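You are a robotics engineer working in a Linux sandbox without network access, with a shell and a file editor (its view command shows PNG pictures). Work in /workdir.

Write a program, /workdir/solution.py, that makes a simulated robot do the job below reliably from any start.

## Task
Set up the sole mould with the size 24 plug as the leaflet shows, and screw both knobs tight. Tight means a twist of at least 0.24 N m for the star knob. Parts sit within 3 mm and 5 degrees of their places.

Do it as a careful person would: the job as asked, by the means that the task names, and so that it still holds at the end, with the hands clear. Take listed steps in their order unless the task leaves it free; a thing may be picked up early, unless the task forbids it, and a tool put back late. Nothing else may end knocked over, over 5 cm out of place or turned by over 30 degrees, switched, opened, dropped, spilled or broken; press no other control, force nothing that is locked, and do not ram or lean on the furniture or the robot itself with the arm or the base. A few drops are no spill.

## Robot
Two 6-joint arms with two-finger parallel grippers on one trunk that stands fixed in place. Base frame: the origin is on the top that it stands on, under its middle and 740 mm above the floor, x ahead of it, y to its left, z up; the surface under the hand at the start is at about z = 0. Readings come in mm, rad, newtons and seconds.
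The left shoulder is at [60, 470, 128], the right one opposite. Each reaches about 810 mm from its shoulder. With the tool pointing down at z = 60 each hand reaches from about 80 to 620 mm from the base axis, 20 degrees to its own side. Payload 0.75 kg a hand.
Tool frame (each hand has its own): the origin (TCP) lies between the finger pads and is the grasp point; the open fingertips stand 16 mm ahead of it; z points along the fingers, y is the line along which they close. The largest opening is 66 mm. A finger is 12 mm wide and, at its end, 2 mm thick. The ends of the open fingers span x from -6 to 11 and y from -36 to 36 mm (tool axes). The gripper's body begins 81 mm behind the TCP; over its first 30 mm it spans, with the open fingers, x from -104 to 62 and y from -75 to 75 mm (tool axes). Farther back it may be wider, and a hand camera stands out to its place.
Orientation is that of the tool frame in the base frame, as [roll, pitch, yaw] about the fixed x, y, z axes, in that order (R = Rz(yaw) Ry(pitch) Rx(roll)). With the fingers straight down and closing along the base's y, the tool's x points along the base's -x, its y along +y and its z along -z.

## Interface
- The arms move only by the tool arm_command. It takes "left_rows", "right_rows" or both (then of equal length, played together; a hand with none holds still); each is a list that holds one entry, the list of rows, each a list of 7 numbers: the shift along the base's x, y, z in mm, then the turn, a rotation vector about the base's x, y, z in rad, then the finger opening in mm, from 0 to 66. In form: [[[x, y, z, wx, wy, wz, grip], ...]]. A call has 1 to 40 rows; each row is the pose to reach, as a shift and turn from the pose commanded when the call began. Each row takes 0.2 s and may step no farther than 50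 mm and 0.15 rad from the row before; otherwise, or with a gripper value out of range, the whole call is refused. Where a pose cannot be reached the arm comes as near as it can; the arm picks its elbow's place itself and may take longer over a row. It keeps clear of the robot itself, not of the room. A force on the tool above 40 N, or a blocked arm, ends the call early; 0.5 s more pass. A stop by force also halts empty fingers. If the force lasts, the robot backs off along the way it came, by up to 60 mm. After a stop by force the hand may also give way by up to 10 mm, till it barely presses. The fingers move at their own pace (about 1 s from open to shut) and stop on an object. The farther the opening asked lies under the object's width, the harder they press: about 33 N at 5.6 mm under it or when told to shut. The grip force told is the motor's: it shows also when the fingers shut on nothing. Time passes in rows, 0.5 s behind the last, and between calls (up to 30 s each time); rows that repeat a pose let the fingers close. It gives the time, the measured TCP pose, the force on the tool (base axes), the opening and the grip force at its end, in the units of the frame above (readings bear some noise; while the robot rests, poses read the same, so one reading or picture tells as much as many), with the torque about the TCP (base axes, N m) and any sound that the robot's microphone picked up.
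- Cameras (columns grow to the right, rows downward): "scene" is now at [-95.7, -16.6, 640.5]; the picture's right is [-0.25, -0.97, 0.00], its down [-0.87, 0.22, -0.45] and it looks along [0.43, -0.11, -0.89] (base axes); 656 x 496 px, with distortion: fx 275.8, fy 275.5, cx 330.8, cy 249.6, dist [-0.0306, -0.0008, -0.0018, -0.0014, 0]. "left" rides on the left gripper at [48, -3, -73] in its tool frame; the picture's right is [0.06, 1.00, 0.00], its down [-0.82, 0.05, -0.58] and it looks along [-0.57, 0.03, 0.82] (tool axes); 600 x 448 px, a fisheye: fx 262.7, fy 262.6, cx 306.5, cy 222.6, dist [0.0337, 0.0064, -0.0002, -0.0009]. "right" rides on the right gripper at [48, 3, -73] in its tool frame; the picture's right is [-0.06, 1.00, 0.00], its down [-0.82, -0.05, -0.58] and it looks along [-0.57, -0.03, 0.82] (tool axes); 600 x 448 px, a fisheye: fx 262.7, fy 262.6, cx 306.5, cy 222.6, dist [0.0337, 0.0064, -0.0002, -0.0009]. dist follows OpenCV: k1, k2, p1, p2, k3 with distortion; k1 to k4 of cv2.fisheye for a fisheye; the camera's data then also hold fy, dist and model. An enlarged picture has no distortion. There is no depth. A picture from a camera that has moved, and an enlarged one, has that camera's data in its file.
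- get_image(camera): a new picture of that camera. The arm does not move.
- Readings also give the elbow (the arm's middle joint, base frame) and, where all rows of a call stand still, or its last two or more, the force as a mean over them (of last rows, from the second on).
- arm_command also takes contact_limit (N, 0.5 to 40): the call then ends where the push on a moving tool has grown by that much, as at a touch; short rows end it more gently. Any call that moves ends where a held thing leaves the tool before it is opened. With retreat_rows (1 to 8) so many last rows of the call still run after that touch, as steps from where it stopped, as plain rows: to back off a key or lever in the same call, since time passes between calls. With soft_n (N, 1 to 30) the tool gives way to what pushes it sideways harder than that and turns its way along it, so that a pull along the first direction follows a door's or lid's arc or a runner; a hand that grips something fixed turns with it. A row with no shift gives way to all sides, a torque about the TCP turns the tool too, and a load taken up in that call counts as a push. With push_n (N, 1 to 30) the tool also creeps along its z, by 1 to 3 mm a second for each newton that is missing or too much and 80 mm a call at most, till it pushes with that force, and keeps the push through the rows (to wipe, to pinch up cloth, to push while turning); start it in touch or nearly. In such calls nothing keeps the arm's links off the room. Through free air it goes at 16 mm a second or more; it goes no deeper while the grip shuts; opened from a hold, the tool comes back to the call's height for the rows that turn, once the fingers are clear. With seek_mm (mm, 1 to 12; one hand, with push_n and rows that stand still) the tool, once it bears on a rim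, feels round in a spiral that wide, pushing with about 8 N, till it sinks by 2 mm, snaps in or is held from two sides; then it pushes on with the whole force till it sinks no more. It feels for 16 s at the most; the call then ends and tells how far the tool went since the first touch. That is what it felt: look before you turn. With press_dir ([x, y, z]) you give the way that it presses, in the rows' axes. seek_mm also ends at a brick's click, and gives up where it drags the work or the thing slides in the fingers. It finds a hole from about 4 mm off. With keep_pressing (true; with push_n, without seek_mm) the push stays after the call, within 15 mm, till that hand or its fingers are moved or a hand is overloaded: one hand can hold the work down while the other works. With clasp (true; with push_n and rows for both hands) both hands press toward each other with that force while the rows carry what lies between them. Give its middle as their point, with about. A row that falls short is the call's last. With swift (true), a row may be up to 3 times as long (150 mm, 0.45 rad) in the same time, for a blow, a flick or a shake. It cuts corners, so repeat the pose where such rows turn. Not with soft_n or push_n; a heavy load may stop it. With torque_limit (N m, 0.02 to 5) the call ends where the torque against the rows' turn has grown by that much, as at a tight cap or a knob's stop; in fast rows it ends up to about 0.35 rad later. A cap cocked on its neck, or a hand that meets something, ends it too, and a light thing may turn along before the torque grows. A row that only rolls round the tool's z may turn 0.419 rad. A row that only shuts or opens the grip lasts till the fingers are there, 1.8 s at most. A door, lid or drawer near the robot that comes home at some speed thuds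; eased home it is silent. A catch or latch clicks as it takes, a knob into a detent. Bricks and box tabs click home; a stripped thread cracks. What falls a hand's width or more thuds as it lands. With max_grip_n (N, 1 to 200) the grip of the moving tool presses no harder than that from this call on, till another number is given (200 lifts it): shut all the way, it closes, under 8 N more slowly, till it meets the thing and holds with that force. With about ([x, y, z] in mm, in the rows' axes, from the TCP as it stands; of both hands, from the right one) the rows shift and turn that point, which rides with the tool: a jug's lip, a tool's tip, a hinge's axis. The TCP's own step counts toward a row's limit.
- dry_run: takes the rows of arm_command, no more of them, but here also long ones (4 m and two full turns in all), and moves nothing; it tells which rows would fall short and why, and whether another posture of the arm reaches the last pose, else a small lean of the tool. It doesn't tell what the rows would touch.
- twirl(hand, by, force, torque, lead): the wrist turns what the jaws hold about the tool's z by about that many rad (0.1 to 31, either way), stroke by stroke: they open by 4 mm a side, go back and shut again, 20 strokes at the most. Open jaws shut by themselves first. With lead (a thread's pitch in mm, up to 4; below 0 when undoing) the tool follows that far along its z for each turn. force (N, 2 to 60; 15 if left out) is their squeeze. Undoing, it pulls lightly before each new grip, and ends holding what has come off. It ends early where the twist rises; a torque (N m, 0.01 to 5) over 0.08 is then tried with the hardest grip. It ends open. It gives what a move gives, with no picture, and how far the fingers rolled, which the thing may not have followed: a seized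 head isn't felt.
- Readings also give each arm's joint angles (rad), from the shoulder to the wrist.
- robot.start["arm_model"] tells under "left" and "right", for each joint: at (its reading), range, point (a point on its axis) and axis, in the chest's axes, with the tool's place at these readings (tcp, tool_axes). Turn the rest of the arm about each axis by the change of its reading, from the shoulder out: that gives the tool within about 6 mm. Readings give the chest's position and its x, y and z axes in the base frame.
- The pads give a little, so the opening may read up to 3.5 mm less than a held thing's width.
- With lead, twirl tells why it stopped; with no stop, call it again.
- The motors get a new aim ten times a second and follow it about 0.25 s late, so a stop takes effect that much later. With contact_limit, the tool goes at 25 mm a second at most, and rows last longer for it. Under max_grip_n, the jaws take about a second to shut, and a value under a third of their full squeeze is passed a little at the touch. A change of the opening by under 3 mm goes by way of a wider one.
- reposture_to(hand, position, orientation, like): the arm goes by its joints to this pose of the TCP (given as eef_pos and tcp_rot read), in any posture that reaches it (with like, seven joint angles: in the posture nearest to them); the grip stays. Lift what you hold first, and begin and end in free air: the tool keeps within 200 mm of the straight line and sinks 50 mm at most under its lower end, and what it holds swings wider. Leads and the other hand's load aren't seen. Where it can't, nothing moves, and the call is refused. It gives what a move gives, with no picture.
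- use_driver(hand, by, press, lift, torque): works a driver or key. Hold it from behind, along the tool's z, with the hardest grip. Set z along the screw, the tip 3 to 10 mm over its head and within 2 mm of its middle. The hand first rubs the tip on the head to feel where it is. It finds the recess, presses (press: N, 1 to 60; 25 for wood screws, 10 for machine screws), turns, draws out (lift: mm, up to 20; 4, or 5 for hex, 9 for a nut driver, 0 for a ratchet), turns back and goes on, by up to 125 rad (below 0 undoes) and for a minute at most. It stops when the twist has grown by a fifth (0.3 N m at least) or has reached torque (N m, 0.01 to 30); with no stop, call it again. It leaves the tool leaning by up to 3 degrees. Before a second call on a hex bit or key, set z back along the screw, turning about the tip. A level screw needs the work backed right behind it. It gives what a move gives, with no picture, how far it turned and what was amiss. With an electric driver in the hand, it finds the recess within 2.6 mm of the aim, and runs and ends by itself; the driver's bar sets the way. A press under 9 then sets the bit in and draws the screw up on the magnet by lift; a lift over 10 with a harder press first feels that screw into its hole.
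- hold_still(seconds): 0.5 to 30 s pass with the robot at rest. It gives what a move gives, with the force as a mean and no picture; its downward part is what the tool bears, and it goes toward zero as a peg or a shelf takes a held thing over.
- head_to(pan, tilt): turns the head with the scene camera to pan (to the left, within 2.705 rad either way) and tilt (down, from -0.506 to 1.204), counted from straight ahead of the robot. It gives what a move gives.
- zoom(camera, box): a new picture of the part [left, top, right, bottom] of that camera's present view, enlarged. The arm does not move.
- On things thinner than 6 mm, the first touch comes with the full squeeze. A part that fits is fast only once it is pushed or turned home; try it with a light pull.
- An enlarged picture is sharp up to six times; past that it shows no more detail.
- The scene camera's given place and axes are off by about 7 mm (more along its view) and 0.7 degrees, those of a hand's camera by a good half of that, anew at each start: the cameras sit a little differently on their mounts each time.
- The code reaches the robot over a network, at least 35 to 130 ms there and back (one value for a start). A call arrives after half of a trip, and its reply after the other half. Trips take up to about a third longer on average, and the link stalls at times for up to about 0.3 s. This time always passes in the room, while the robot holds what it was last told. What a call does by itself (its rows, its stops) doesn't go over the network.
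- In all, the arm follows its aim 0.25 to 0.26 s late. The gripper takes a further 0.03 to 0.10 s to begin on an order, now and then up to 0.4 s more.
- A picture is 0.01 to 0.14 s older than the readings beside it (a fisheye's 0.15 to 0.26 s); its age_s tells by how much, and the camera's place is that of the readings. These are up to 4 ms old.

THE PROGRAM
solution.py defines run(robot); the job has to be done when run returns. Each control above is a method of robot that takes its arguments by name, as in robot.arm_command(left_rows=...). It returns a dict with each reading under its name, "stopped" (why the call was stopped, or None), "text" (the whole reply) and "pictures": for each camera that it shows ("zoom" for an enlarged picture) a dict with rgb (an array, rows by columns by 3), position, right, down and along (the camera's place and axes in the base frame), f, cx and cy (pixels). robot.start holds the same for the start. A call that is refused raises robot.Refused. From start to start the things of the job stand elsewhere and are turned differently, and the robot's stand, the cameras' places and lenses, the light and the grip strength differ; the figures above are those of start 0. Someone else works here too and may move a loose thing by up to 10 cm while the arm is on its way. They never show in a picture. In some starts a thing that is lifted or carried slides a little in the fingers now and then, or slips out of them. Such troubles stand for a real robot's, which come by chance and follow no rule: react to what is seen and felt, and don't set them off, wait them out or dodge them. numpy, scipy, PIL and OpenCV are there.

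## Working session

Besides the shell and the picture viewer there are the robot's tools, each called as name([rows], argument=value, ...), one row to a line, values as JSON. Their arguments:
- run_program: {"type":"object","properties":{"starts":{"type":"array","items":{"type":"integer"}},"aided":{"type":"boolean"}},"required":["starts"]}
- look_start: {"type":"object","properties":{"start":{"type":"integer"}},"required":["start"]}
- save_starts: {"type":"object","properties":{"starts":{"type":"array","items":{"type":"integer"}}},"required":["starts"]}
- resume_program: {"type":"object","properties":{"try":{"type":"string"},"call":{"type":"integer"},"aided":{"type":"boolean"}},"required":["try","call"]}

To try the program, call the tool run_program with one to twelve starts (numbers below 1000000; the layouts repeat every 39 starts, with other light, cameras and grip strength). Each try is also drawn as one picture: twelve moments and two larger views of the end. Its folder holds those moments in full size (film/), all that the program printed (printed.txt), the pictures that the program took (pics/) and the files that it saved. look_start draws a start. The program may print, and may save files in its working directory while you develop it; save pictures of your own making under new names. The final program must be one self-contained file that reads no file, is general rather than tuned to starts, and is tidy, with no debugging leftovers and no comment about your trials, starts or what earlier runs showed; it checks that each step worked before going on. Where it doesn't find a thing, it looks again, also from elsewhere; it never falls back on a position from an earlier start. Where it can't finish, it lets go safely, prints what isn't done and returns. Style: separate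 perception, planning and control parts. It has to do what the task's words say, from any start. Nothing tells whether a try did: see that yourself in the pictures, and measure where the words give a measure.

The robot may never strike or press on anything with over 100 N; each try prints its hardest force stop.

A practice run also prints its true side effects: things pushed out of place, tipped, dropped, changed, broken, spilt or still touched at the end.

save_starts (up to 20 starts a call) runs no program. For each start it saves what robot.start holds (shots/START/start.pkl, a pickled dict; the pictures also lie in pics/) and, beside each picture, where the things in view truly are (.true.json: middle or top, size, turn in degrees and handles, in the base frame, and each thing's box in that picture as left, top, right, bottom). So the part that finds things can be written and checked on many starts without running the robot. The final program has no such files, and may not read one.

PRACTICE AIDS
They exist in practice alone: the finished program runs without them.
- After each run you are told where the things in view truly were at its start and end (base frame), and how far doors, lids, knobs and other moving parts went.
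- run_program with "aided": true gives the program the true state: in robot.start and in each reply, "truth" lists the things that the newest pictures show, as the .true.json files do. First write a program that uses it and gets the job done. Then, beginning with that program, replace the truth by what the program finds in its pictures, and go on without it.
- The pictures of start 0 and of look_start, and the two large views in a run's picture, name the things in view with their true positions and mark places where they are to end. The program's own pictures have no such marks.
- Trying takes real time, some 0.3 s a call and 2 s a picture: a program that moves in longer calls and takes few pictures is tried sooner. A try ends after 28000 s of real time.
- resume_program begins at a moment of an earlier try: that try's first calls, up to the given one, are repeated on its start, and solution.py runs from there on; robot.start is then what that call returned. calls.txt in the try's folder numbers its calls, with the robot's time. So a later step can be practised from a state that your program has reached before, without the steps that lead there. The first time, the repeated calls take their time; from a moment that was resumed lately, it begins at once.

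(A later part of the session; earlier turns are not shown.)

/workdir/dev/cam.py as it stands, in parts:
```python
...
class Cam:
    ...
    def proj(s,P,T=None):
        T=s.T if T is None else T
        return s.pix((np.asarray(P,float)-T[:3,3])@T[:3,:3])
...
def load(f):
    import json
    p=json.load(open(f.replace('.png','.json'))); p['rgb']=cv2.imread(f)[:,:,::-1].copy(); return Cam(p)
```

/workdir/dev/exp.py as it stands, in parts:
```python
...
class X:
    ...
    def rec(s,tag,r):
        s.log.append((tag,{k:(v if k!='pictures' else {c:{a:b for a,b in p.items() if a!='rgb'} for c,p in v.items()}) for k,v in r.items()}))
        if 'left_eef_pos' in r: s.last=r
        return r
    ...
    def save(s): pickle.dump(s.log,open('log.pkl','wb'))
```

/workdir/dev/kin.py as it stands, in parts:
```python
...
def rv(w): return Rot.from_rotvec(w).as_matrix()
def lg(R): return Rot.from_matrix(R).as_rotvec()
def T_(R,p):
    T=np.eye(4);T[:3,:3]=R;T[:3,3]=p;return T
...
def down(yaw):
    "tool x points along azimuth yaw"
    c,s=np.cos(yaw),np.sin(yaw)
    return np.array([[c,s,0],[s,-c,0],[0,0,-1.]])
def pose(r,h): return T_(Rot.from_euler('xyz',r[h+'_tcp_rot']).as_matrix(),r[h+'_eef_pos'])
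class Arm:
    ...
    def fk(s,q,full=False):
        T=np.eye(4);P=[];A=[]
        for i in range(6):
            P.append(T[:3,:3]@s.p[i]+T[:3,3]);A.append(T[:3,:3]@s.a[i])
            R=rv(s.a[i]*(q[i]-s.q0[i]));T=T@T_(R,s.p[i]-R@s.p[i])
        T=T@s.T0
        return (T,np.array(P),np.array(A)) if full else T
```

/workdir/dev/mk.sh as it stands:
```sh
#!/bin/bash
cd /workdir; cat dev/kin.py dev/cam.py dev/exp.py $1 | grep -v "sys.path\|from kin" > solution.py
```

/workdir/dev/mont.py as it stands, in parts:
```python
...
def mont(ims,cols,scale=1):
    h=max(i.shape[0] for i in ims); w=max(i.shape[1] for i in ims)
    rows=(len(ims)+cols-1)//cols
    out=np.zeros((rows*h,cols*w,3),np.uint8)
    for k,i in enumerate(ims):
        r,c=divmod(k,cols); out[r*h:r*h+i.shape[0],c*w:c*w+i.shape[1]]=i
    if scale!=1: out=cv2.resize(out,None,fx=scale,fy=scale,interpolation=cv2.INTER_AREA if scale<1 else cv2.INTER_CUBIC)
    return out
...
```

View /workdir/tmp/m.png

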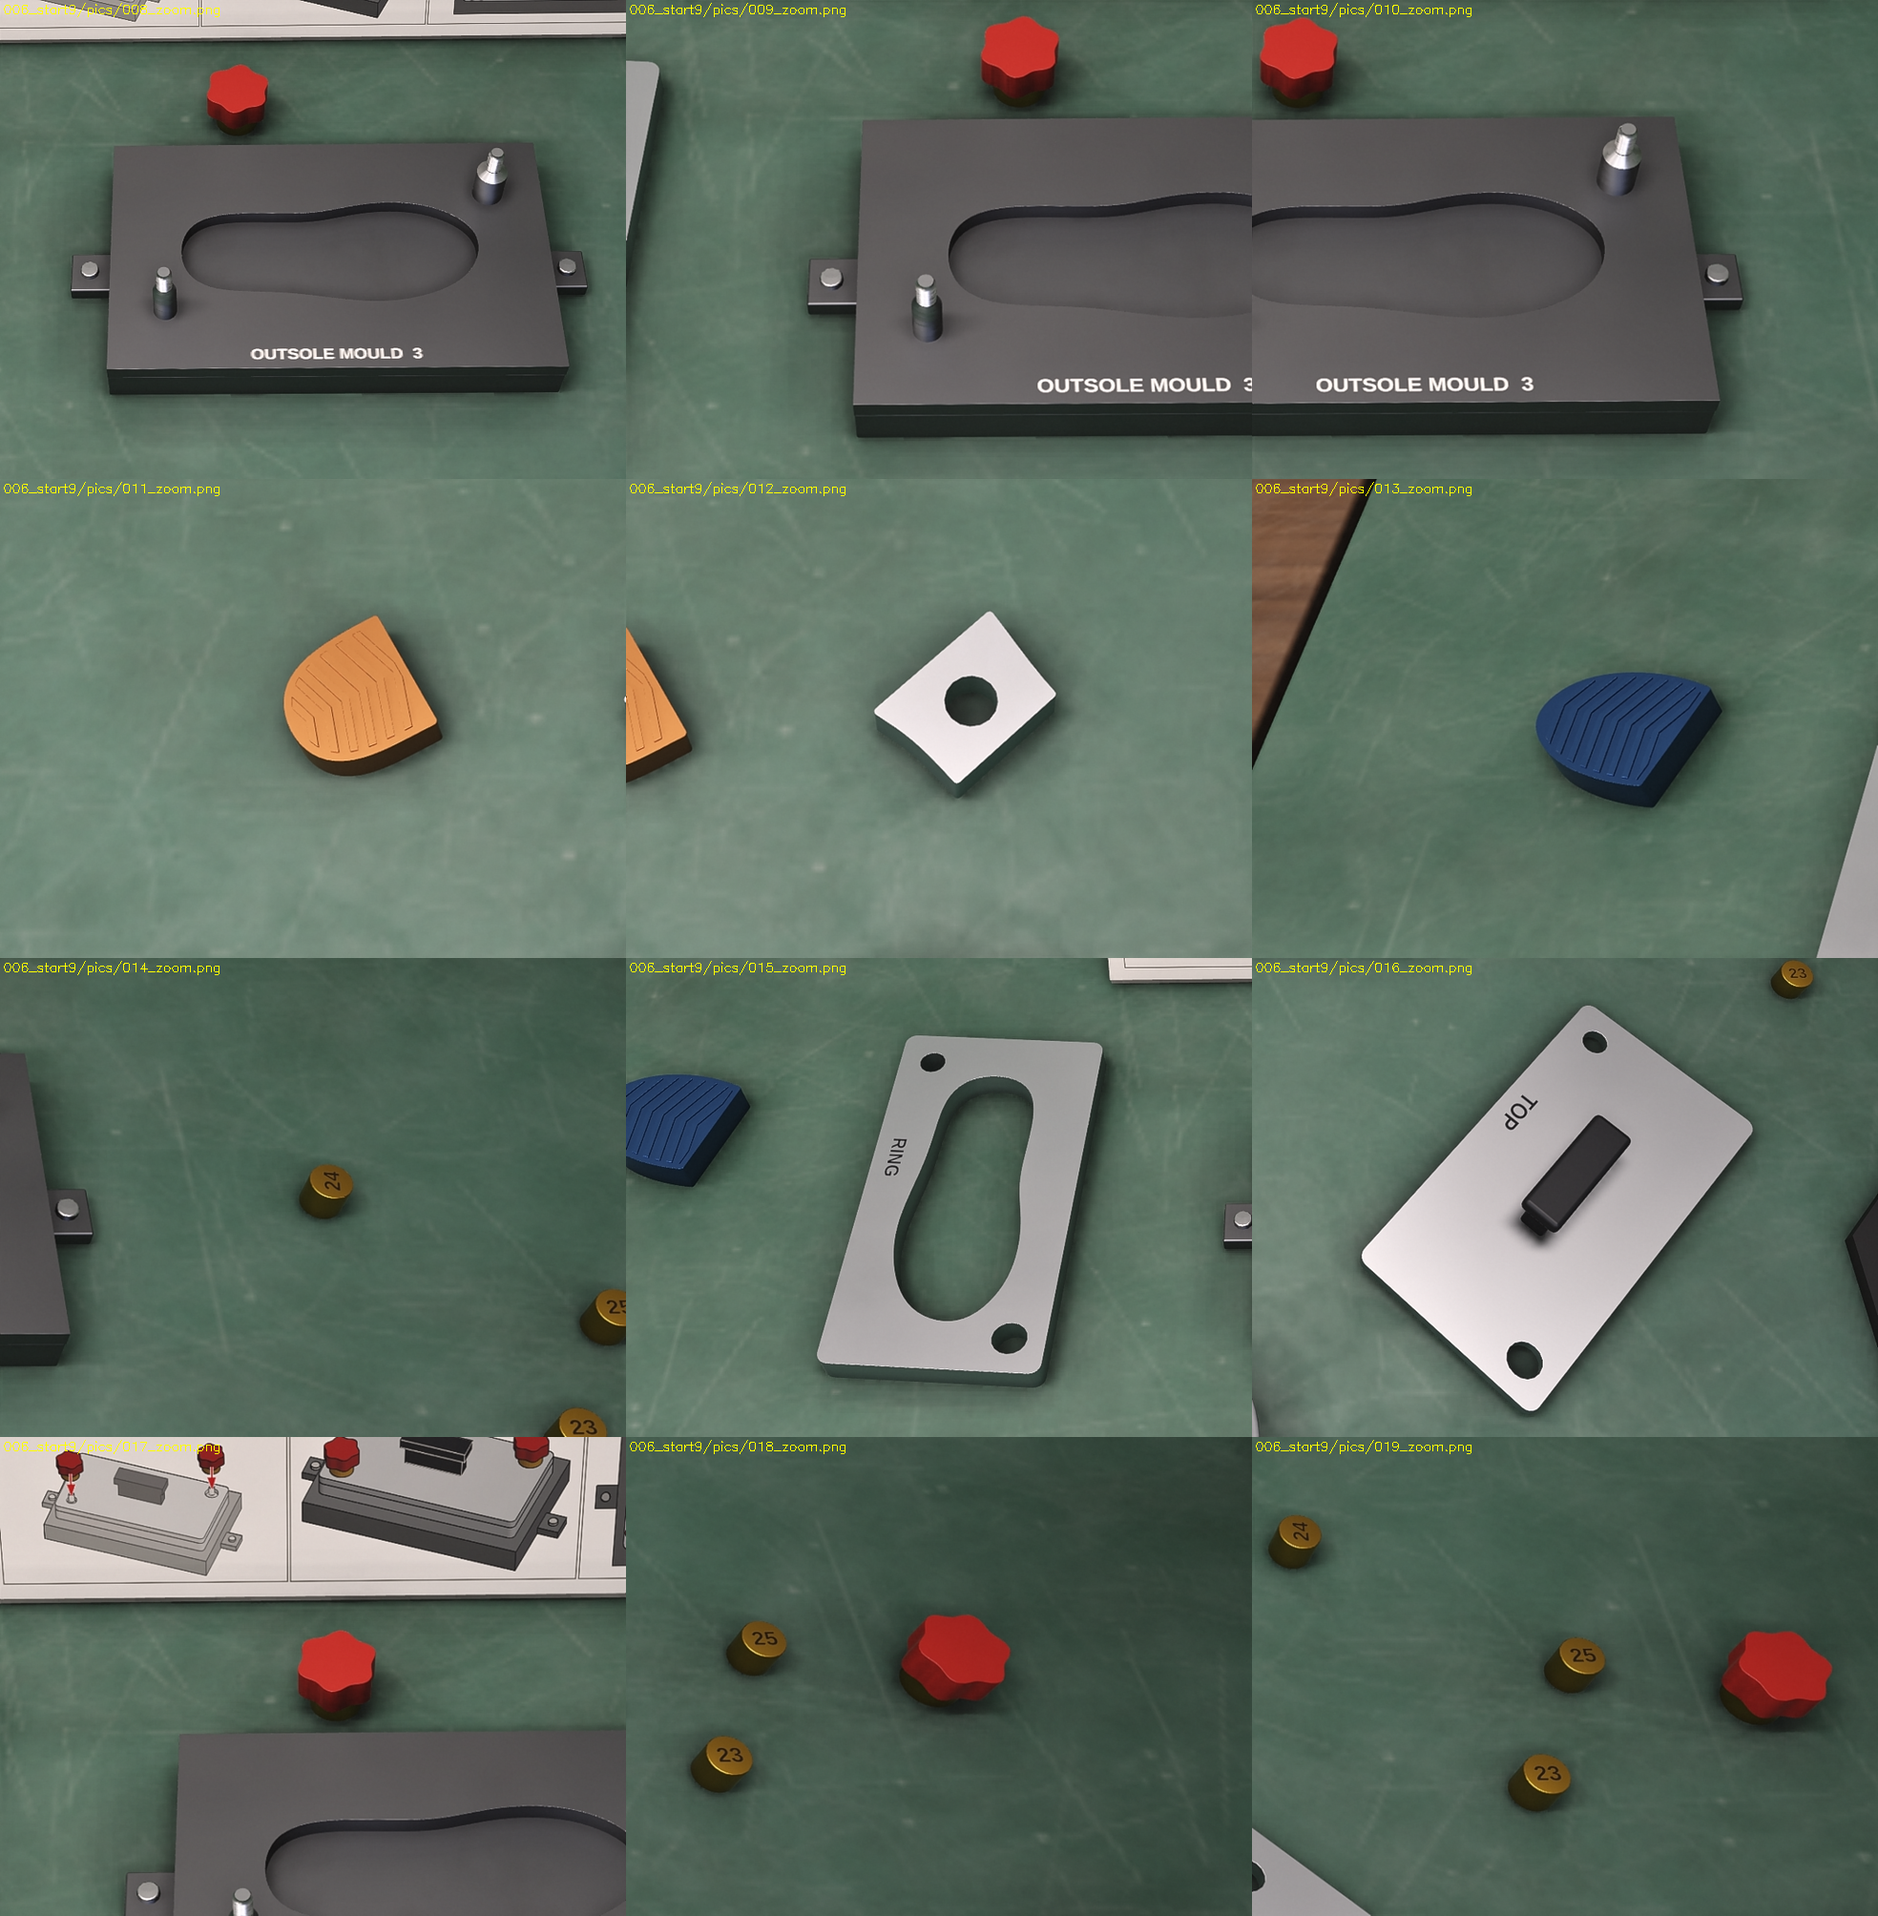

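```bash
cd /workdir; cat > dev/geo0.py <<'E'
import sys,glob,pickle;sys.path.insert(0,'dev')
from kin import *;from cam import *;from mont import mont
from scipy.optimize import least_squares
def rrect(L,W,r,step=3):
    pts=[]
    for k,(sx,sy) in enumerate([(1,1),(-1,1),(-1,-1),(1,-1)]):
        a=np.linspace(k*np.pi/2,(k+1)*np.pi/2,8);pts+=list(np.c_[sx*(L/2-r)+r*np.cos(a),sy*(W/2-r)+r*np.sin(a)])
    return resample(np.array(pts),step)
def resample(p,step):
    q=np.r_[p,p[:1]];s=np.r_[0,np.cumsum(np.linalg.norm(np.diff(q,axis=0),axis=1))];t=np.linspace(0,s[-1],int(s[-1]/step),endpoint=False)
    return np.c_[np.interp(t,s,q[:,0]),np.interp(t,s,q[:,1])]
def PT(t,z=0): return T_(rv([0,0,np.radians(t['yaw'])]),[*t['centre'][:2],z])
def rect(cam,Tc,T,z,ex,ey,s):
    X,Y=np.meshgrid(np.arange(-ex,ex+1e-6,1/s),np.arange(ey,-ey-1e-6,-1/s));P=np.stack([X,Y,X*0+z],-1)@T[:3,:3].T+T[:3,3]
    uv=cam.proj(P,Tc).astype('f4');return cv2.remap(cam.rgb,uv[...,0],uv[...,1],cv2.INTER_CUBIC)
def data(run):
    log=pickle.load(open(run+'/log.pkl','rb'));th=[r for t,r in log if t=='img'][0]['truth']
    th=[t for t in th if t['name'].split()[0] in('heel','toe','waist','size','star','ring','top')]
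    z=[load(f) for f in sorted(glob.glob(run+'/pics/*zoom.png'))]
    return th,z[3:],z[:3]
def calib(run):
    th,zs,zm=data(run);P=[];U=[];C=[]
    # colour centroids of small parts' top faces are biased, so use the plates' hole-free top outline only after a first guess
    import itertools
    Tc=zs[0].T.copy();pl=[(t,c) for t,c in zip(th,zs) if 'plate' in t['name']]
    o=rrect(210,110,6);n=np.roll(o,-1,0)-np.roll(o,1,0)
    G={id(c):cv2.GaussianBlur(c.rgb.astype('f4'),(0,0),.8) for t,c in pl}
    offs=[]
    for t,c in pl:
        z=14 if 'ring' in t['name'] else TOPZ;T=PT(t);W=np.c_[o,o[:,0]*0+z]@T[:3,:3].T+T[:3,3];uv=c.proj(W,Tc)
        g=G[id(c)].sum(2);m=np.minimum(np.hypot(cv2.Sobel(g,-1,1,0),cv2.Sobel(g,-1,0,1)),500);m=cv2.GaussianBlur(m,(0,0),1.5)
        best=max(((m[np.clip(uv[:,1]+dy,0,501).astype(int),np.clip(uv[:,0]+dx,0,655).astype(int)].mean(),dx,dy) for dx in range(-40,41) for dy in range(-40,41)))
        offs.append(np.array(best[1:],float))
    x=np.zeros(12)
    def cT(x): return T_(rv(x[3:6]/1000)@Tc[:3,:3],Tc[:3,3]+x[:3])
    def Wp(x,k,oo):
        t=pl[k][0];z=14 if 'ring' in t['name'] else TOPZ;T=PT(t)@T_(rv([0,0,x[8+3*k]/100]),[x[6+3*k],x[7+3*k],0]);return np.c_[oo,oo[:,0]*0+z]@T[:3,:3].T+T[:3,3]
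    for it,R in enumerate([6,3,2,2]):
        obs=[]
        for k,(t,c) in enumerate(pl):
            uv=c.proj(Wp(x,k,o),cT(x));tn=c.proj(Wp(x,k,o+n*.01),cT(x))-uv;nn=np.c_[tn[:,1],-tn[:,0]];nn/=np.linalg.norm(nn,axis=1)[:,None]
            if it==0: uv=uv+offs[k]
            s=np.arange(-R,R+.01,.1);Q=(uv[:,None]+nn[:,None]*s[None,:,None])
            f=lambda Q:cv2.remap(G[id(c)],Q[...,0].astype('f4'),Q[...,1].astype('f4'),cv2.INTER_CUBIC)
            g=np.linalg.norm(f(Q+nn[:,None]*.7)-f(Q-nn[:,None]*.7),axis=2);obs.append((uv+nn*s[g.argmax(1)][:,None],nn))
        def res(x): return np.concatenate([((pl[k][1].proj(Wp(x,k,o),cT(x))-q)*nn).sum(1) for k,(q,nn) in enumerate(obs)]+[x[:3]/7*.3,x[3:6]/12*.3,x[6:]/.3*.3])
        r=least_squares(res,x,loss='soft_l1',f_scale=.3);x=r.x
    print(run,np.round(x,2),np.median(abs(r.fun)))
    return th,zs,zm,cT(x)
TOPZ=float(sys.argv[1]) if len(sys.argv)>1 else 8
if __name__=='__main__':
    for run in sorted(glob.glob('runs/006*')): th,zs,zm,Tc=calib(run); pickle.dump(Tc,open(run+'/Tc.pkl','wb'))
E
for z in 6 10 8; do python3 dev/geo0.py $z; done
```

```text
runs/006_start10 [ 2.500e+00 -1.860e+00 -1.185e+01  7.530e+00  4.210e+00  6.800e-01
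  5.700e-01 -2.200e-01 -1.000e-02 -5.400e-01  2.300e-01 -1.100e-01] 0.1870755090894283
runs/006_start3 [ 6.24 -0.25 -1.35 -2.94 -7.45  4.29  0.11 -0.18 -0.59 -0.08 -0.2   0.71] 0.1195022230765532
runs/006_start9 [ 17.86  -2.74  25.21  28.02  37.41 -10.37   0.43   0.24  -2.16  -0.05
  -3.84  -1.02] 0.5852604882609134
runs/006_start10 [ 3.44  0.19 -8.47  2.83  6.41  2.53  0.12  0.06  0.49 -0.12 -0.06  0.26] 0.10750002079955606
runs/006_start3 [ 5.9   0.78  0.42 -6.11 -8.03  5.53  0.13 -0.21 -0.32 -0.09 -0.25  0.96] 0.09724903965543963
runs/006_start9 [18.38 -0.63 28.04 23.51 39.05 -9.37  0.44  0.25 -2.1  -0.05 -3.18 -0.99] 0.5985048937490633
runs/006_start10 [  3.05  -0.75 -10.06   5.14   5.46   1.47   0.34  -0.07   0.22  -0.34
   0.07   0.05] 0.11070679267822253
runs/006_start3 [ 6.06  0.22 -0.42 -4.49 -7.72  4.93  0.11 -0.17 -0.44 -0.08 -0.2   0.85] 0.10145988312833581
runs/006_start9 [ 2.283e+01 -1.507e+01  2.492e+01  3.897e+01  4.166e+01  4.400e-01
  2.300e-01  4.000e-01 -1.270e+00  4.000e-02 -5.340e+00  3.000e-02] 0.30553766987279013
```

```bash
cd /workdir; cat > dev/geo1.py <<'E'
from geo0 import *
ims=[]
def grid(im,ex,ey,s,st=10):
    im=im[:,:,::-1].copy();o=im.copy()
    for x in range(-(ex//st)*st,ex+1,st):
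        u=int((x+ex)*s);cv2.line(o,(u,0),(u,9999),(0,255,255),1);cv2.putText(im,str(x),(u+2,10),0,.35,(255,255,255),1);cv2.putText(o,str(x),(u+2,10),0,.35,(255,255,255),1)
    for y in range(-(ey//st)*st,ey+1,st):
        v=int((ey-y)*s);cv2.line(o,(0,v),(9999,v),(0,255,255),1);cv2.putText(im,str(y),(2,v-2),0,.35,(255,255,255),1);cv2.putText(o,str(y),(2,v-2),0,.35,(255,255,255),1)
    return cv2.addWeighted(im,.75,o,.25,0)
if __name__=='__main__':
  run='runs/006_start10';th,zs,zm,Tc=calib(run)
  a=[];b=[]
  for t,c in zip(th,zs):
    n=t['name'].split()[0]
    if n in('heel','toe','waist'): a.append(grid(rect(c,Tc,PT(t),16,38,38,6),38,38,6))
    if n=='star' and len(a)<4: a.append(grid(rect(c,Tc,PT(t),27,38,38,6),38,38,6))
    if n in('ring','top'): b.append(grid(rect(c,Tc,PT(t),14 if n=='ring' else 9,114,60,4),114,60,4))
  A=mont(a,4);B=mont(b,2);w=min(A.shape[1],B.shape[1]);cv2.imwrite('tmp/m.png',np.r_[A[:,:w],B[:,:w]])
E
python3 dev/geo1.py 9
```

```text
runs/006_start10 [ 3.2  -0.32 -9.31  4.02  5.86  2.03  0.23  0.    0.36 -0.23 -0.    0.17] 0.10767730378370471
```

View /workdir/tmp/m.png

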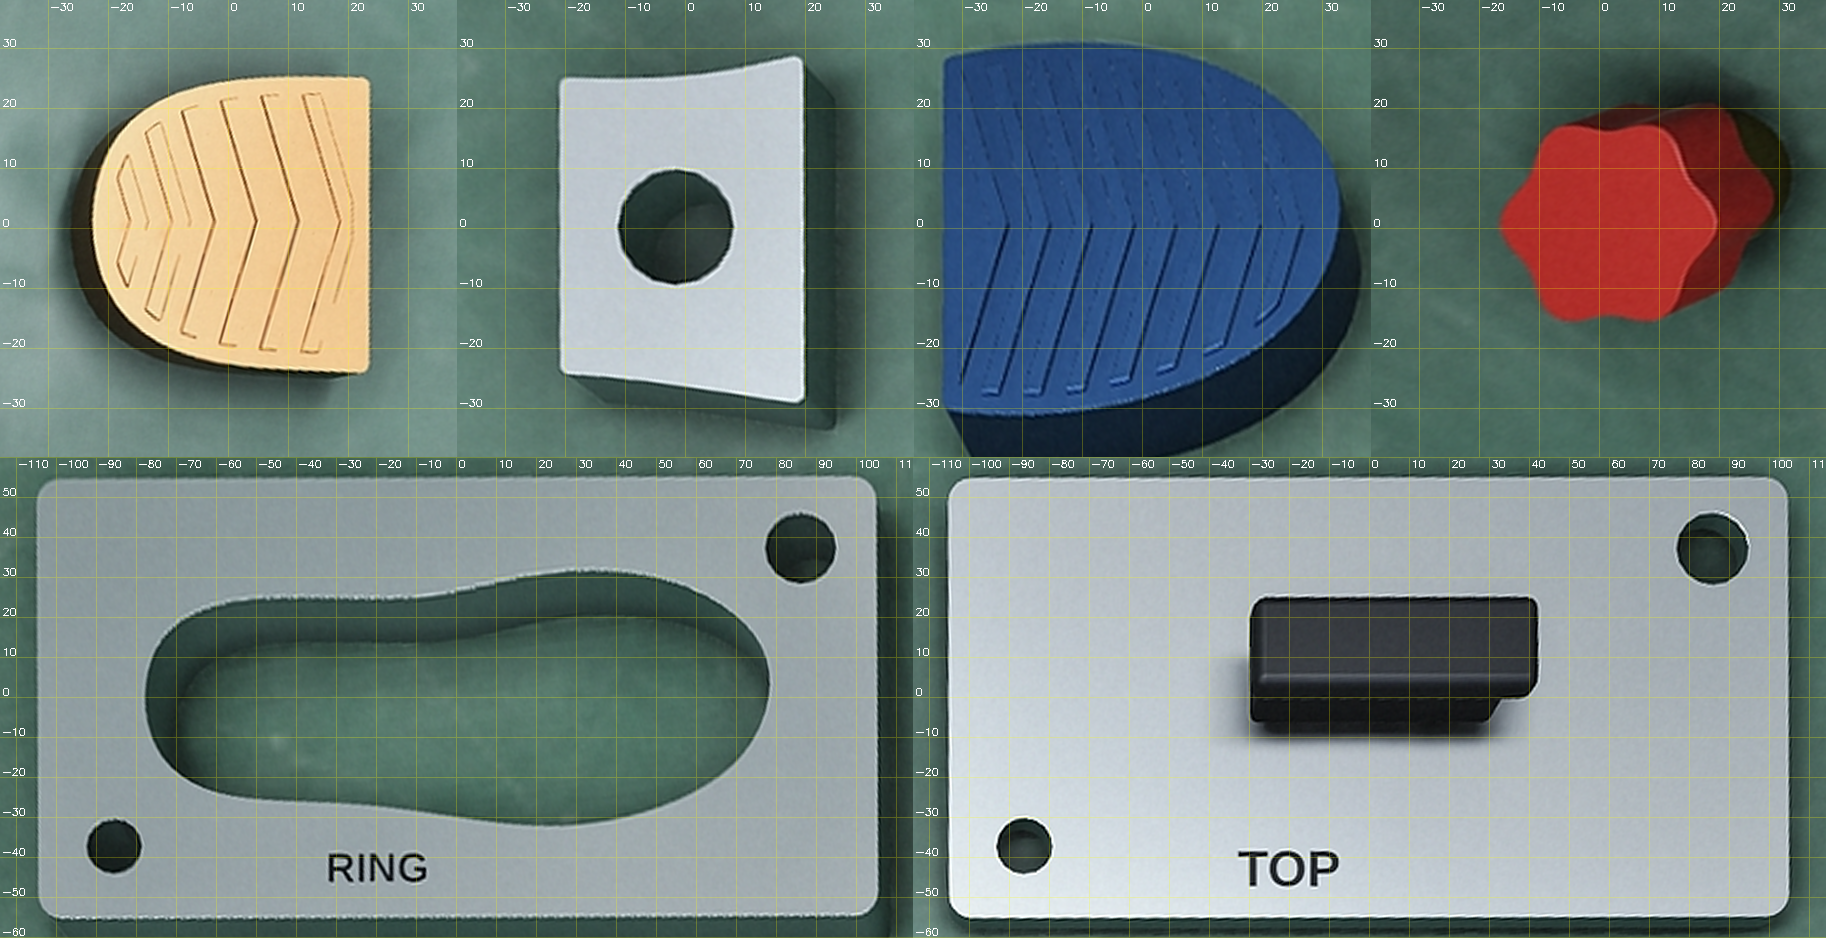

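```bash
cd /workdir; cat > dev/geo2.py <<'E'
from geo1 import *
run='runs/006_start10';th,zs,zm,Tc=calib(run)
T=T_(rv([0,0,-np.pi/2]),[370,-70,0])
a=[grid(rect(zm[0],Tc,T,24,145,85,3),145,85,3)]
run='runs/006_start3';th,zs,zm,Tc=calib(run)
T=T_(rv([0,0,-np.pi/2]),[320,-20,0])
a+=[grid(rect(zm[0],Tc,T,24,145,85,3),145,85,3)]
cv2.imwrite('tmp/m.png',mont(a,2))
E
python3 dev/geo2.py 9
```

```text
runs/006_start10 [ 3.2  -0.32 -9.31  4.02  5.86  2.03  0.23  0.    0.36 -0.23 -0.    0.17] 0.10767730378370471
runs/006_start3 [ 5.95  0.45 -0.04 -5.24 -7.94  5.23  0.13 -0.2  -0.38 -0.09 -0.24  0.9 ] 0.09587848240307002
```

View /workdir/tmp/m.png

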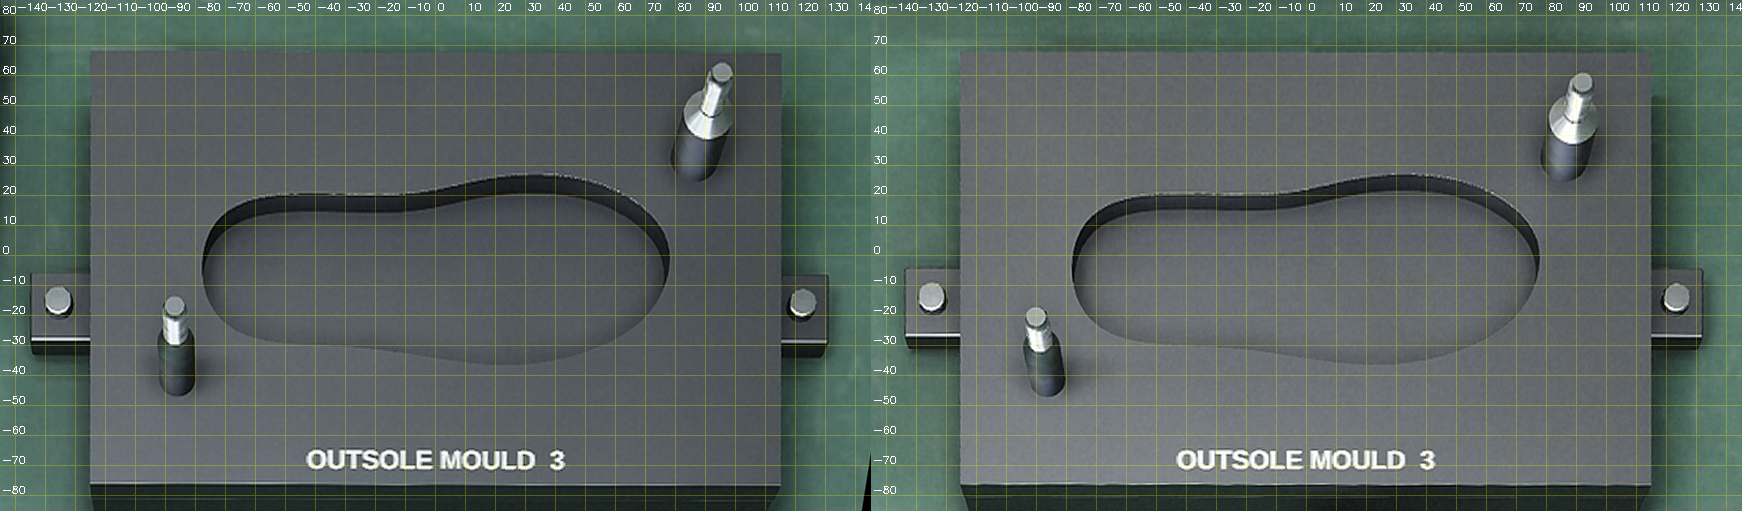

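```bash
cd /workdir; python3 - <<'E'
import sys,pickle;sys.path.insert(0,'dev')
from kin import *
np.set_printoptions(precision=3,suppress=True)
for s in (0,5):
  d=pickle.load(open(f'shots/{s}/start.pkl','rb'))
  for h in('left','right'):
    A=Arm(d,h);T,P,a=A.fk(np.zeros(6),True);print(h,T[:3].tolist().__repr__()[:0],'\n',T[:3],'\n',np.c_[P,a])
import json
for s in range(20,39):
    t=json.load(open(f'shots/{s}/pics/000_scene.true.json'))
    print(s,' '.join(f"{x['name'].split()[0][:4]}({x['centre'][0]:.0f},{x['centre'][1]:.0f},{x['yaw']:.0f})" for x in t['things']))
E
```

```text
left  
 [[  1.      0.001  -0.001 119.369]
 [ -0.001   1.     -0.    469.877]
 [  0.001   0.      1.    927.576]] 
 [[ 60.    469.9    79.8     0.      0.     -1.   ]
 [ 60.    469.9   127.8    -0.      1.      0.   ]
 [119.521 469.859 427.833  -0.      1.     -0.   ]
 [119.519 469.903 627.813   0.     -0.     -1.   ]
 [119.478 469.894 727.852  -0.      1.      0.   ]
 [119.47  469.869 832.665   0.      0.     -1.   ]]
right  
 [[   1.      -0.001   -0.001  119.325]
 [   0.001    1.      -0.    -470.18 ]
 [   0.001    0.       1.     927.522]] 
 [[  60.    -470.1     79.8      0.       0.       1.   ]
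 [  60.    -470.1    127.8      0.       1.       0.   ]
 [ 119.496 -470.097  427.782    0.       1.       0.   ]
 [ 119.477 -470.119  627.862    0.       0.       1.   ]
 [ 119.49  -470.078  727.794    0.       1.       0.   ]
 [ 119.391 -470.114  832.508   -0.      -0.       1.   ]]
left  
 [[  1.      0.001  -0.001 119.613]
 [ -0.001   1.      0.    469.957]
 [  0.001  -0.      1.    927.716]] 
 [[ 60.    470.     80.      0.      0.     -1.   ]
 [ 60.    470.    128.      0.      1.      0.   ]
 [119.624 470.042 428.051   0.      1.      0.   ]
 [119.646 469.963 628.006  -0.      0.     -1.   ]
 [119.659 470.035 727.997   0.      1.      0.   ]
 [119.619 470.022 832.807   0.     -0.     -1.   ]]
right  
 [[   1.      -0.001   -0.001  119.435]
 [   0.001    1.       0.    -469.972]
 [   0.001   -0.       1.     927.872]] 
 [[  60.    -470.      80.       0.       0.       1.   ]
 [  60.    -470.     128.       0.       1.       0.   ]
 [ 119.557 -469.981  428.033    0.       1.       0.   ]
 [ 119.607 -469.961  628.019    0.      -0.       1.   ]
 [ 119.528 -470.002  728.052    0.       1.      -0.   ]
 [ 119.511 -470.024  832.863    0.       0.       1.   ]]
20 heel(322,185,-17) wais(204,6,61) toe(212,189,-100) size(104,-168,114) ring(299,372,74) top(463,-451,-180) star(302,-233,19) star(177,-114,107) moul(581,-66,-81) size(255,-380,-90)
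21 heel(225,38,-80) wais(260,110,106) toe(193,289,35) size(315,-286,2) ring(435,198,-103) top(405,-349,91) star(261,-236,-149) star(243,-540,-42) moul(626,-5,-89) size(255,-380,-90) size(310,-410,-90)
22 heel(179,55,3) wais(301,284,-30) toe(178,275,-149) size(319,-238,124) ring(516,275,151) top(456,-485,-65) star(206,-23,-93) star(194,-364,-51) moul(596,-117,-95) size(255,-380,-90)
23 heel(50,268,-42) wais(147,-78,66) toe(107,104,171) size(114,-155,46) ring(403,276,-168) top(405,-364,172) star(302,-471,71) star(191,-323,-139) moul(544,-58,-82) size(205,-380,-90) size(260,-410,-90)
24 heel(388,153,-4) wais(154,204,-86) toe(63,137,81) size(159,-89,55) ring(544,350,132) top(351,-341,96) star(191,-14,140) star(383,-175,120) size(260,-360,-90) seal(595,-420,-78) size(205,-330,-90) moul(569,-14,-88)
25 heel(471,-80,71) wais(112,255,-27) toe(352,324,-141) size(176,-141,134) ring(532,271,145) top(452,-412,-163) star(132,-71,-169) star(219,-65,10) moul(634,-70,-90) size(255,-380,-90) size(310,-410,-90)
26 heel(139,-190,-116) wais(212,336,-14) toe(94,275,-139) size(90,-350,147) ring(399,345,88) top(404,-385,-76) star(386,-204,-4) star(257,-438,53) moul(578,-14,-91) size(205,-330,-90) size(260,-360,-90)
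27 heel(235,161,35) wais(122,208,174) toe(230,280,18) size(501,-289,-75) ring(374,296,91) top(348,-376,87) star(264,-525,45) star(204,-52,87) moul(548,-44,-88) size(205,-380,-90) size(260,-410,-90)
28 heel(95,-70,54) wais(166,161,-37) toe(126,336,-137) size(360,-227,-167) ring(424,251,22) top(370,-403,84) star(169,-254,-82) star(39,-290,-84) moul(563,-73,-87) size(205,-380,-90) size(260,-410,-90)
29 heel(479,-70,158) wais(349,129,-78) toe(150,125,146) size(177,-418,-72) ring(429,271,-174) top(441,-390,-91) star(234,-232,109) star(473,-203,42) size(255,-380,-90) moul(634,-70,-90) size(310,-410,-90)
30 heel(190,122,-132) wais(192,-53,-161) toe(330,266,-124) size(265,-235,-98) ring(540,271,28) top(407,-477,-99) star(159,-234,-45) star(310,-318,-64) moul(571,-88,-100) size(255,-380,-90) size(310,-410,-90)
31 heel(294,129,-64) wais(443,130,139) toe(240,351,-161) size(295,-330,-14) ring(443,319,-173) top(428,-326,-76) star(162,-37,-10) star(179,-305,151) moul(628,-67,-90) size(255,-380,-90)
32 heel(348,159,51) wais(129,-149,12) toe(69,287,89) size(9,-264,11) ring(404,349,-155) top(342,-417,-100) star(294,-206,-26) star(224,-272,-128) seal(545,-420,-78) size(210,-360,-90) size(155,-330,-90) moul(534,-20,-90)
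33 heel(293,133,-2) wais(235,-90,-163) toe(187,249,45) size(284,-243,11) ring(520,305,76) top(459,-439,68) star(484,27,-106) star(463,-70,34) moul(634,-70,-90) size(255,-380,-90)
34 heel(225,138,-179) wais(296,130,28) toe(157,230,-153) size(203,-320,-157) ring(417,271,-164) top(451,-436,85) star(208,-86,-96) star(413,-256,-7) moul(634,-70,-90) size(255,-380,-90)
35 heel(285,154,177) wais(468,161,-53) toe(189,320,-120) size(42,-219,-123) ring(476,353,16) top(424,-295,-100) star(188,-52,-52) star(216,32,-9) size(310,-360,-90) size(255,-330,-90) seal(645,-420,-78)
36 heel(273,239,94) wais(215,23,10) toe(249,441,-2) size(90,-300,-124) ring(394,318,86) top(452,-371,-15) star(244,-347,-92) star(127,7,16) moul(596,-36,-92) size(255,-280,-90) size(310,-310,-90)
37 heel(237,67,33) wais(61,255,-52) toe(207,177,-33) size(189,-451,-154) ring(390,229,-73) top(450,-414,-80) star(281,-237,91) star(244,-67,-118) moul(595,-26,-92) size(255,-380,-90) size(310,-410,-90)
38 heel(324,161,-23) wais(217,-53,91) toe(120,194,30) size(309,-361,-115) ring(450,199,82) top(449,-380,-2) star(245,4,-175) star(184,-288,173) size(310,-410,-90) size(255,-380,-90) seal(645,-470,-78)
```

```bash
cd /workdir; cat >> dev/kin.py <<'E'
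def Ry(a): c,s=np.cos(a),np.sin(a);return np.array([[c,0,s],[0,1,0],[-s,0,c]])
def Rz(a): c,s=np.cos(a),np.sin(a);return np.array([[c,-s,0],[s,c,0],[0,0,1]])
SG={'left':-1,'right':1}
def fk(h,q):
    s=SG[h];R1=Rz(s*q[0]);p=np.array([60,-470.*s,128]);R=R1@Ry(q[1]);p=p+R@[59.55,0,300];R=R@Ry(q[2]);p=p+R@[0,0,300]
    R=R@Rz(s*q[3])@Ry(q[4])@Rz(s*q[5]);return T_(R,p+R@[0,0,199.7])
def ik(h,T):
    s=SG[h];w=T[:3,3]-199.7*T[:3,2]-[60,-470*s,128];a=np.arctan2(w[1],w[0]);r=np.hypot(w[0],w[1]);L=np.hypot(59.55,300);b=np.arctan2(59.55,300)
    c=(r*r+w[2]**2-L*L-9e4)/(600*L)
    if abs(c)>1: return None
    e=np.arccos(c);q2=np.arctan2(r,w[2])-np.arctan2(300*np.sin(e),L+300*c)-b;q3=e+b
    M=(Rz(a)@Ry(q2+q3)).T@T[:3,:3]
    return np.array([s*a,q2,q3,s*np.arctan2(M[1,2],M[0,2]),np.arccos(M[2,2]),s*np.arctan2(M[2,1],-M[2,0])])
def Q(r,h): return np.array(r[h+'_joint angles'])[[0,1,3,4,5,6]]
E
cat > dev/e3.py <<'E'
def run(robot):
    x=X(robot);h='right';C=[pose(x.last,h)];out=[]
    def to(q,n=1,hold=0):
        q0=ik(h,C[0]);rows=[]
        for i in list(range(1,n+1))+[n]*hold:
            T=fk(h,q0+(q-q0)*i/n);rows.append([*(T[:3,3]-C[0][:3,3]),*lg(T[:3,:3]@C[0][:3,:3].T),66])
        r=x.rec('m',robot.arm_command(right_rows=[[list(map(float,a)) for a in rows]]));C[0]=T
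        out.append(np.r_[q,ik(h,pose(r,h)),Q(r,h),r['right_force'],r['right_wrist_torque'],r['time_s']])
    for P in ([365,-40,110],[250,-300,110]):
        q=ik(h,T_(down(np.pi),P));to(q,20)
        for k in list(range(1,13))+list(range(11,-13,-1))+list(range(-11,1)): to(q+k*0.003)
        for k in (8,8,8,-8,-8,-8,0,0,4,-4,2,-2,1,-1,0): to(q+k*0.003)
    np.save('o.npy',np.array(out))
E
dev/mk.sh dev/e3.py
```

```text
(no output)
```

run_program(starts=[6])

```text
start 6: the program crashed; ended at 45 s after 53 calls; force stops 0; side effects: none; picture: runs/007_start6/film.png
truly, at the start (base frame, mm): heel insert middle [202.0, 101.0, 8.0], turned 41.0 degrees; waist insert middle [184.0, 257.0, 8.0], turned 178.0 degrees; toe insert middle [230.0, 522.0, 8.0], turned 175.0 degrees; size plug middle [87.0, -358.0, 8.0], turned 14.0 degrees; ring plate middle [459.0, 413.0, 7.0], turned 34.0 degrees; top plate middle [438.0, -311.0, 22.0], turned 105.0 degrees; star knob middle [180.0, -74.0, 14.0], turned 43.0 degrees; star knob middle [393.0, -137.0, 14.0], turned -104.0 degrees; sealed wax tin middle [595.0, -370.0, 30.0], turned -78.0 degrees; size plug middle [260.0, -310.0, 8.0], turned -90.0 degrees; size plug middle [205.0, -280.0, 8.0], turned -90.0 degrees
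truly, at the end (base frame, mm): heel insert middle [202.0, 101.0, 8.0], turned 41.0 degrees; waist insert middle [184.0, 257.0, 8.0], turned 178.0 degrees; toe insert middle [230.0, 522.0, 8.0], turned 175.0 degrees; size plug middle [87.0, -358.0, 8.0], turned 14.0 degrees; ring plate middle [459.0, 413.0, 7.0], turned 34.0 degrees; top plate middle [438.0, -311.0, 22.0], turned 105.0 degrees; star knob middle [180.0, -74.0, 14.0], turned 43.0 degrees; star knob middle [393.0, -137.0, 14.0], turned -104.0 degrees; mould leaflet middle [584.0, 30.0, 133.0], turned -90.0 degrees; size plug middle [205.0, -280.0, 8.0], turned -90.0 degrees; size plug middle [260.0, -310.0, 8.0], turned -90.0 degrees; sealed wax tin middle [595.0, -370.0, 30.0], turned -78.0 degrees
Traceback (most recent call last):
  File "solution.py", line 111, in run
    for k in (8,8,8,-8,-8,-8,0,0,4,-4,2,-2,1,-1,0): to(q+k*0.003)
                                                    ~~^^^^^^^^^^^
  File "solution.py", line 106, in to
    r=x.rec('m',robot.arm_command(right_rows=[[list(map(float,a)) for a in rows]]));C[0]=T
                ~~~~~~~~~~~~~~~~~^^^^^^^^^^^^^^^^^^^^^^^^^^^^^^^^^^^^^^^^^^^^^^^^^
Refused: row 1 steps farther than a row can; nothing moved
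```

```bash
cd /workdir; d=$(ls -d runs/* | tail -1); python3 -c "import matplotlib; print(matplotlib.__version__)"; python3 - $d <<'E'
import sys,numpy as np
np.set_printoptions(precision=1,suppress=True,linewidth=200)
o=np.load(sys.argv[1]+'/o.npy')
for i,r in enumerate(o):
    b=o[0 if i<64 else 64]
    if i<64 or i%2==0 or i>112: print(i,round((r[0]-b[0])*1000),' '.join('%6.1f'%v for v in (r[12:18]-b[:6])*1000),'|',' '.join('%5.1f'%v for v in r[18:21]))
E
```

```text
Traceback (most recent call last):
  File "<string>", line 1, in <module>
    import matplotlib; print(matplotlib.__version__)
    ^^^^^^^^^^^^^^^^^
ModuleNotFoundError: No module named 'matplotlib'
Traceback (most recent call last):
  File "<stdin>", line 3, in <module>
FileNotFoundError: [Errno 2] No such file or directory: 'runs/007_start6/o.npy'
```

```bash
cd /workdir; sed -i 's/-1,0): to(q+k\*0.003)/-1,0): to(q+k*0.003,3)/' dev/e3.py; dev/mk.sh dev/e3.py
```

```text
(no output)
```

run_program(starts=[6], aided=true)

```text
start 6: the program ran to its end; ended at 118 s after 128 calls; force stops 0; side effects: none; picture: runs/008_start6/film.png
truly, at the start (base frame, mm): heel insert middle [202.0, 101.0, 8.0], turned 41.0 degrees; waist insert middle [184.0, 257.0, 8.0], turned 178.0 degrees; toe insert middle [230.0, 522.0, 8.0], turned 175.0 degrees; size plug middle [87.0, -358.0, 8.0], turned 14.0 degrees; ring plate middle [459.0, 413.0, 7.0], turned 34.0 degrees; top plate middle [438.0, -311.0, 22.0], turned 105.0 degrees; star knob middle [180.0, -74.0, 14.0], turned 43.0 degrees; star knob middle [393.0, -137.0, 14.0], turned -104.0 degrees; sealed wax tin middle [595.0, -370.0, 30.0], turned -78.0 degrees; size plug middle [260.0, -310.0, 8.0], turned -90.0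 degrees; size plug middle [205.0, -280.0, 8.0], turned -90.0 degrees
truly, at the end (base frame, mm): heel insert middle [202.0, 101.0, 8.0], turned 41.0 degrees; waist insert middle [184.0, 257.0, 8.0], turned 178.0 degrees; toe insert middle [230.0, 522.0, 8.0], turned 175.0 degrees; size plug middle [87.0, -358.0, 8.0], turned 14.0 degrees; ring plate middle [459.0, 413.0, 7.0], turned 34.0 degrees; top plate middle [438.0, -311.0, 22.0], turned 105.0 degrees; star knob middle [180.0, -74.0, 14.0], turned 43.0 degrees; star knob middle [393.0, -137.0, 14.0], turned -104.0 degrees; size plug middle [260.0, -310.0, 8.0], turned -90.0 degrees; size plug middle [205.0, -280.0, 8.0], turned -90.0 degrees; sealed wax tin middle [595.0, -370.0, 30.0], turned -78.0 degrees
```

```bash
cd /workdir; d=$(ls -d runs/* | tail -1); python3 - $d <<'E'
import sys,numpy as np
np.set_printoptions(precision=1,suppress=True,linewidth=200)
o=np.load(sys.argv[1]+'/o.npy')
for i,r in enumerate(o):
    b=o[0 if i<64 else 64]
    if i<64 or i>112: print(i,round((r[0]-b[0])*1000),' '.join('%4.0f'%v for v in (r[12:18]-b[:6])*1000),'|',' '.join('%3.0f'%v for v in r[18:21]))
E
```

```text
0 0    6    3   15   -9    2    1 |  -4  -5  -1
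1 3    6    3   15   -9    0    6 |  -2  -2   1
2 6    6    4   13   -7    4    6 |  -2  -3   0
3 9    9    8   13   -3    4    9 |  -1  -2   1
4 12   16    9   15   -3    9   16 |  -0  -0   1
5 15   16   15   20    0   16   16 |  -2  -4  -0
6 18   20   22   20    2   23   18 |  -3  -5  -1
7 21   23   22   22    3   20   20 |   2   0   1
8 24   23   25   22    7   28   22 |  -2  -3   1
9 27   29   25   27   10   30   25 |   1   2   1
10 30   29   25   34   14   30   34 |  -1  -2   0
11 33   32   34   34   17   37   36 |  -2  -5  -0
12 36   34   34   34   21   37   36 |   1   1   2
13 33   34   36   36   21   37   37 |   0  -1  -0
14 30   34   36   36   21   35   37 |  -3  -3  -1
15 27   34   36   36   16   32   37 |  -0   0  -0
16 24   30   36   34   16   27   34 |  -3  -4   0
17 21   27   36   32   10   21   32 |   1   2  -0
18 18   23   36   20   10   23   27 |   2   2   0
19 15   22   34   20    5   20   23 |   2   2  -0
20 12   22   34   19   -2   20   22 |   0   1  -1
21 9   16   34    6    0   20   16 |  -2  -1  -2
22 6   11   34    6   -2   16   13 |   1   1  -2
23 3    9   34    6   -7   11   11 |   2   3  -2
24 0    8   30    6  -10    7    9 |   1   2  -2
25 -3    2   23    6  -10   -1    6 |   3   4  -1
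26 -6    1   22    5  -16   -6    4 |   4   6  -1
27 -9   -3   18    1  -19  -10    1 |   3   5  -0
28 -12   -5   16    1  -23  -12    1 |   2   4  -2
29 -15   -6   13   -2  -28  -12   -1 |   0   0  -2
30 -18  -13   11   -4  -28  -13   -8 |   1   0  -2
31 -21  -15    6   -8  -31  -22  -10 |   1   1  -2
32 -24  -17    6  -16  -35  -22  -13 |  -1   0  -3
33 -27  -22    6  -22  -37  -19  -17 |  -1   1  -2
34 -30  -24    4  -27  -40  -20  -25 |   1   2  -2
35 -33  -25    1  -27  -42  -27  -27 |   2   3  -1
36 -36  -31   -1  -36  -45  -27  -32 |   4   4   0
37 -33  -32   -8  -34  -45  -34  -32 |   5   6  -0
38 -30  -32   -8  -30  -45  -33  -32 |   5   5   1
39 -27  -31   -8  -29  -42  -27  -31 |   4   4   2
40 -24  -25   -8  -23  -38  -26  -25 |   4   4   1
41 -21  -22   -8  -13  -35  -26  -22 |   5   5   2
42 -18  -19   -8   -8  -33  -26  -19 |   3   4   1
43 -15  -17  -10   -4  -30  -26  -17 |   2   4   0
44 -12  -12   -8   -4  -28  -13  -13 |  -0  -2   1
45 -9   -8   -6   -4  -24   -6  -10 |  -2  -4  -2
46 -6   -6   -6    1  -24  -10   -8 |   2   2   1
47 -3   -1   -6    3  -21   -3   -5 |   2   2   3
48 0   -1   -3    5  -17   -1   -3 |   2   1   2
49 24   23   23   17   12   27   23 |   0  -0   1
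50 24   23   25   19   12   30   23 |   0  -1   1
51 24   23   25   19   12   30   23 |   0   0   1
52 -24  -19    1    3  -33  -26  -15 |   0   1  -3
53 -24  -19   -1    1  -33  -27  -17 |   1   1  -3
54 -24  -19   -1   -1  -33  -27  -17 |   0   0  -1
55 0    1   -1   10  -16   -8    1 |   1   2   0
56 0    1   -1   10  -16   -8    1 |   1   1   1
57 12   11    9   12   -3   11   13 |  -0   0   1
58 -12   -8    9  -11  -23   -3   -6 |  -2  -3  -1
59 6    8    9   10  -12    2    6 |   1   3   2
60 -6   -1    9    3  -14   -1   -3 |  -2  -3  -2
61 3    2    9    1  -14    2    2 |   2   2   1
62 -3    2    9    3  -14    0    4 |   1   3   1
63 0    2    9    8  -14   -6    4 |   1   0  -0
113 24   26   12   17   10   27   33 |   1   0   0
114 24   26   12   19   10   27   33 |   1   0   0
115 24   26   12   19   10   27   33 |   1   1   1
116 -24  -11  -18  -18  -35  -12   -6 |   1  -0  -2
117 -24  -11  -18  -20  -37  -12   -6 |   1   0  -2
118 -24  -11  -20  -20  -37  -13   -6 |   0   0  -1
119 0    7  -11   -9  -19    4   14 |   0  -1   1
120 0    7  -11   -9  -17    4   14 |   1  -1   1
121 12   14    5    1   -3   20   17 |   1   0   1
122 -12   -6  -13    1  -17   -5   -4 |   0  -0  -3
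123 6   10   -8    1   -7    8   12 |   1   1   1
124 -6    5   -6   -1  -14    6    7 |  -0   0  -1
125 3    3   -6   -1   -9    8    5 |   2   2   1
126 -3    3   -8   -1   -9    8    5 |  -0   1  -0
127 0    3   -8    3  -10    4    7 |   3   1  -0
```

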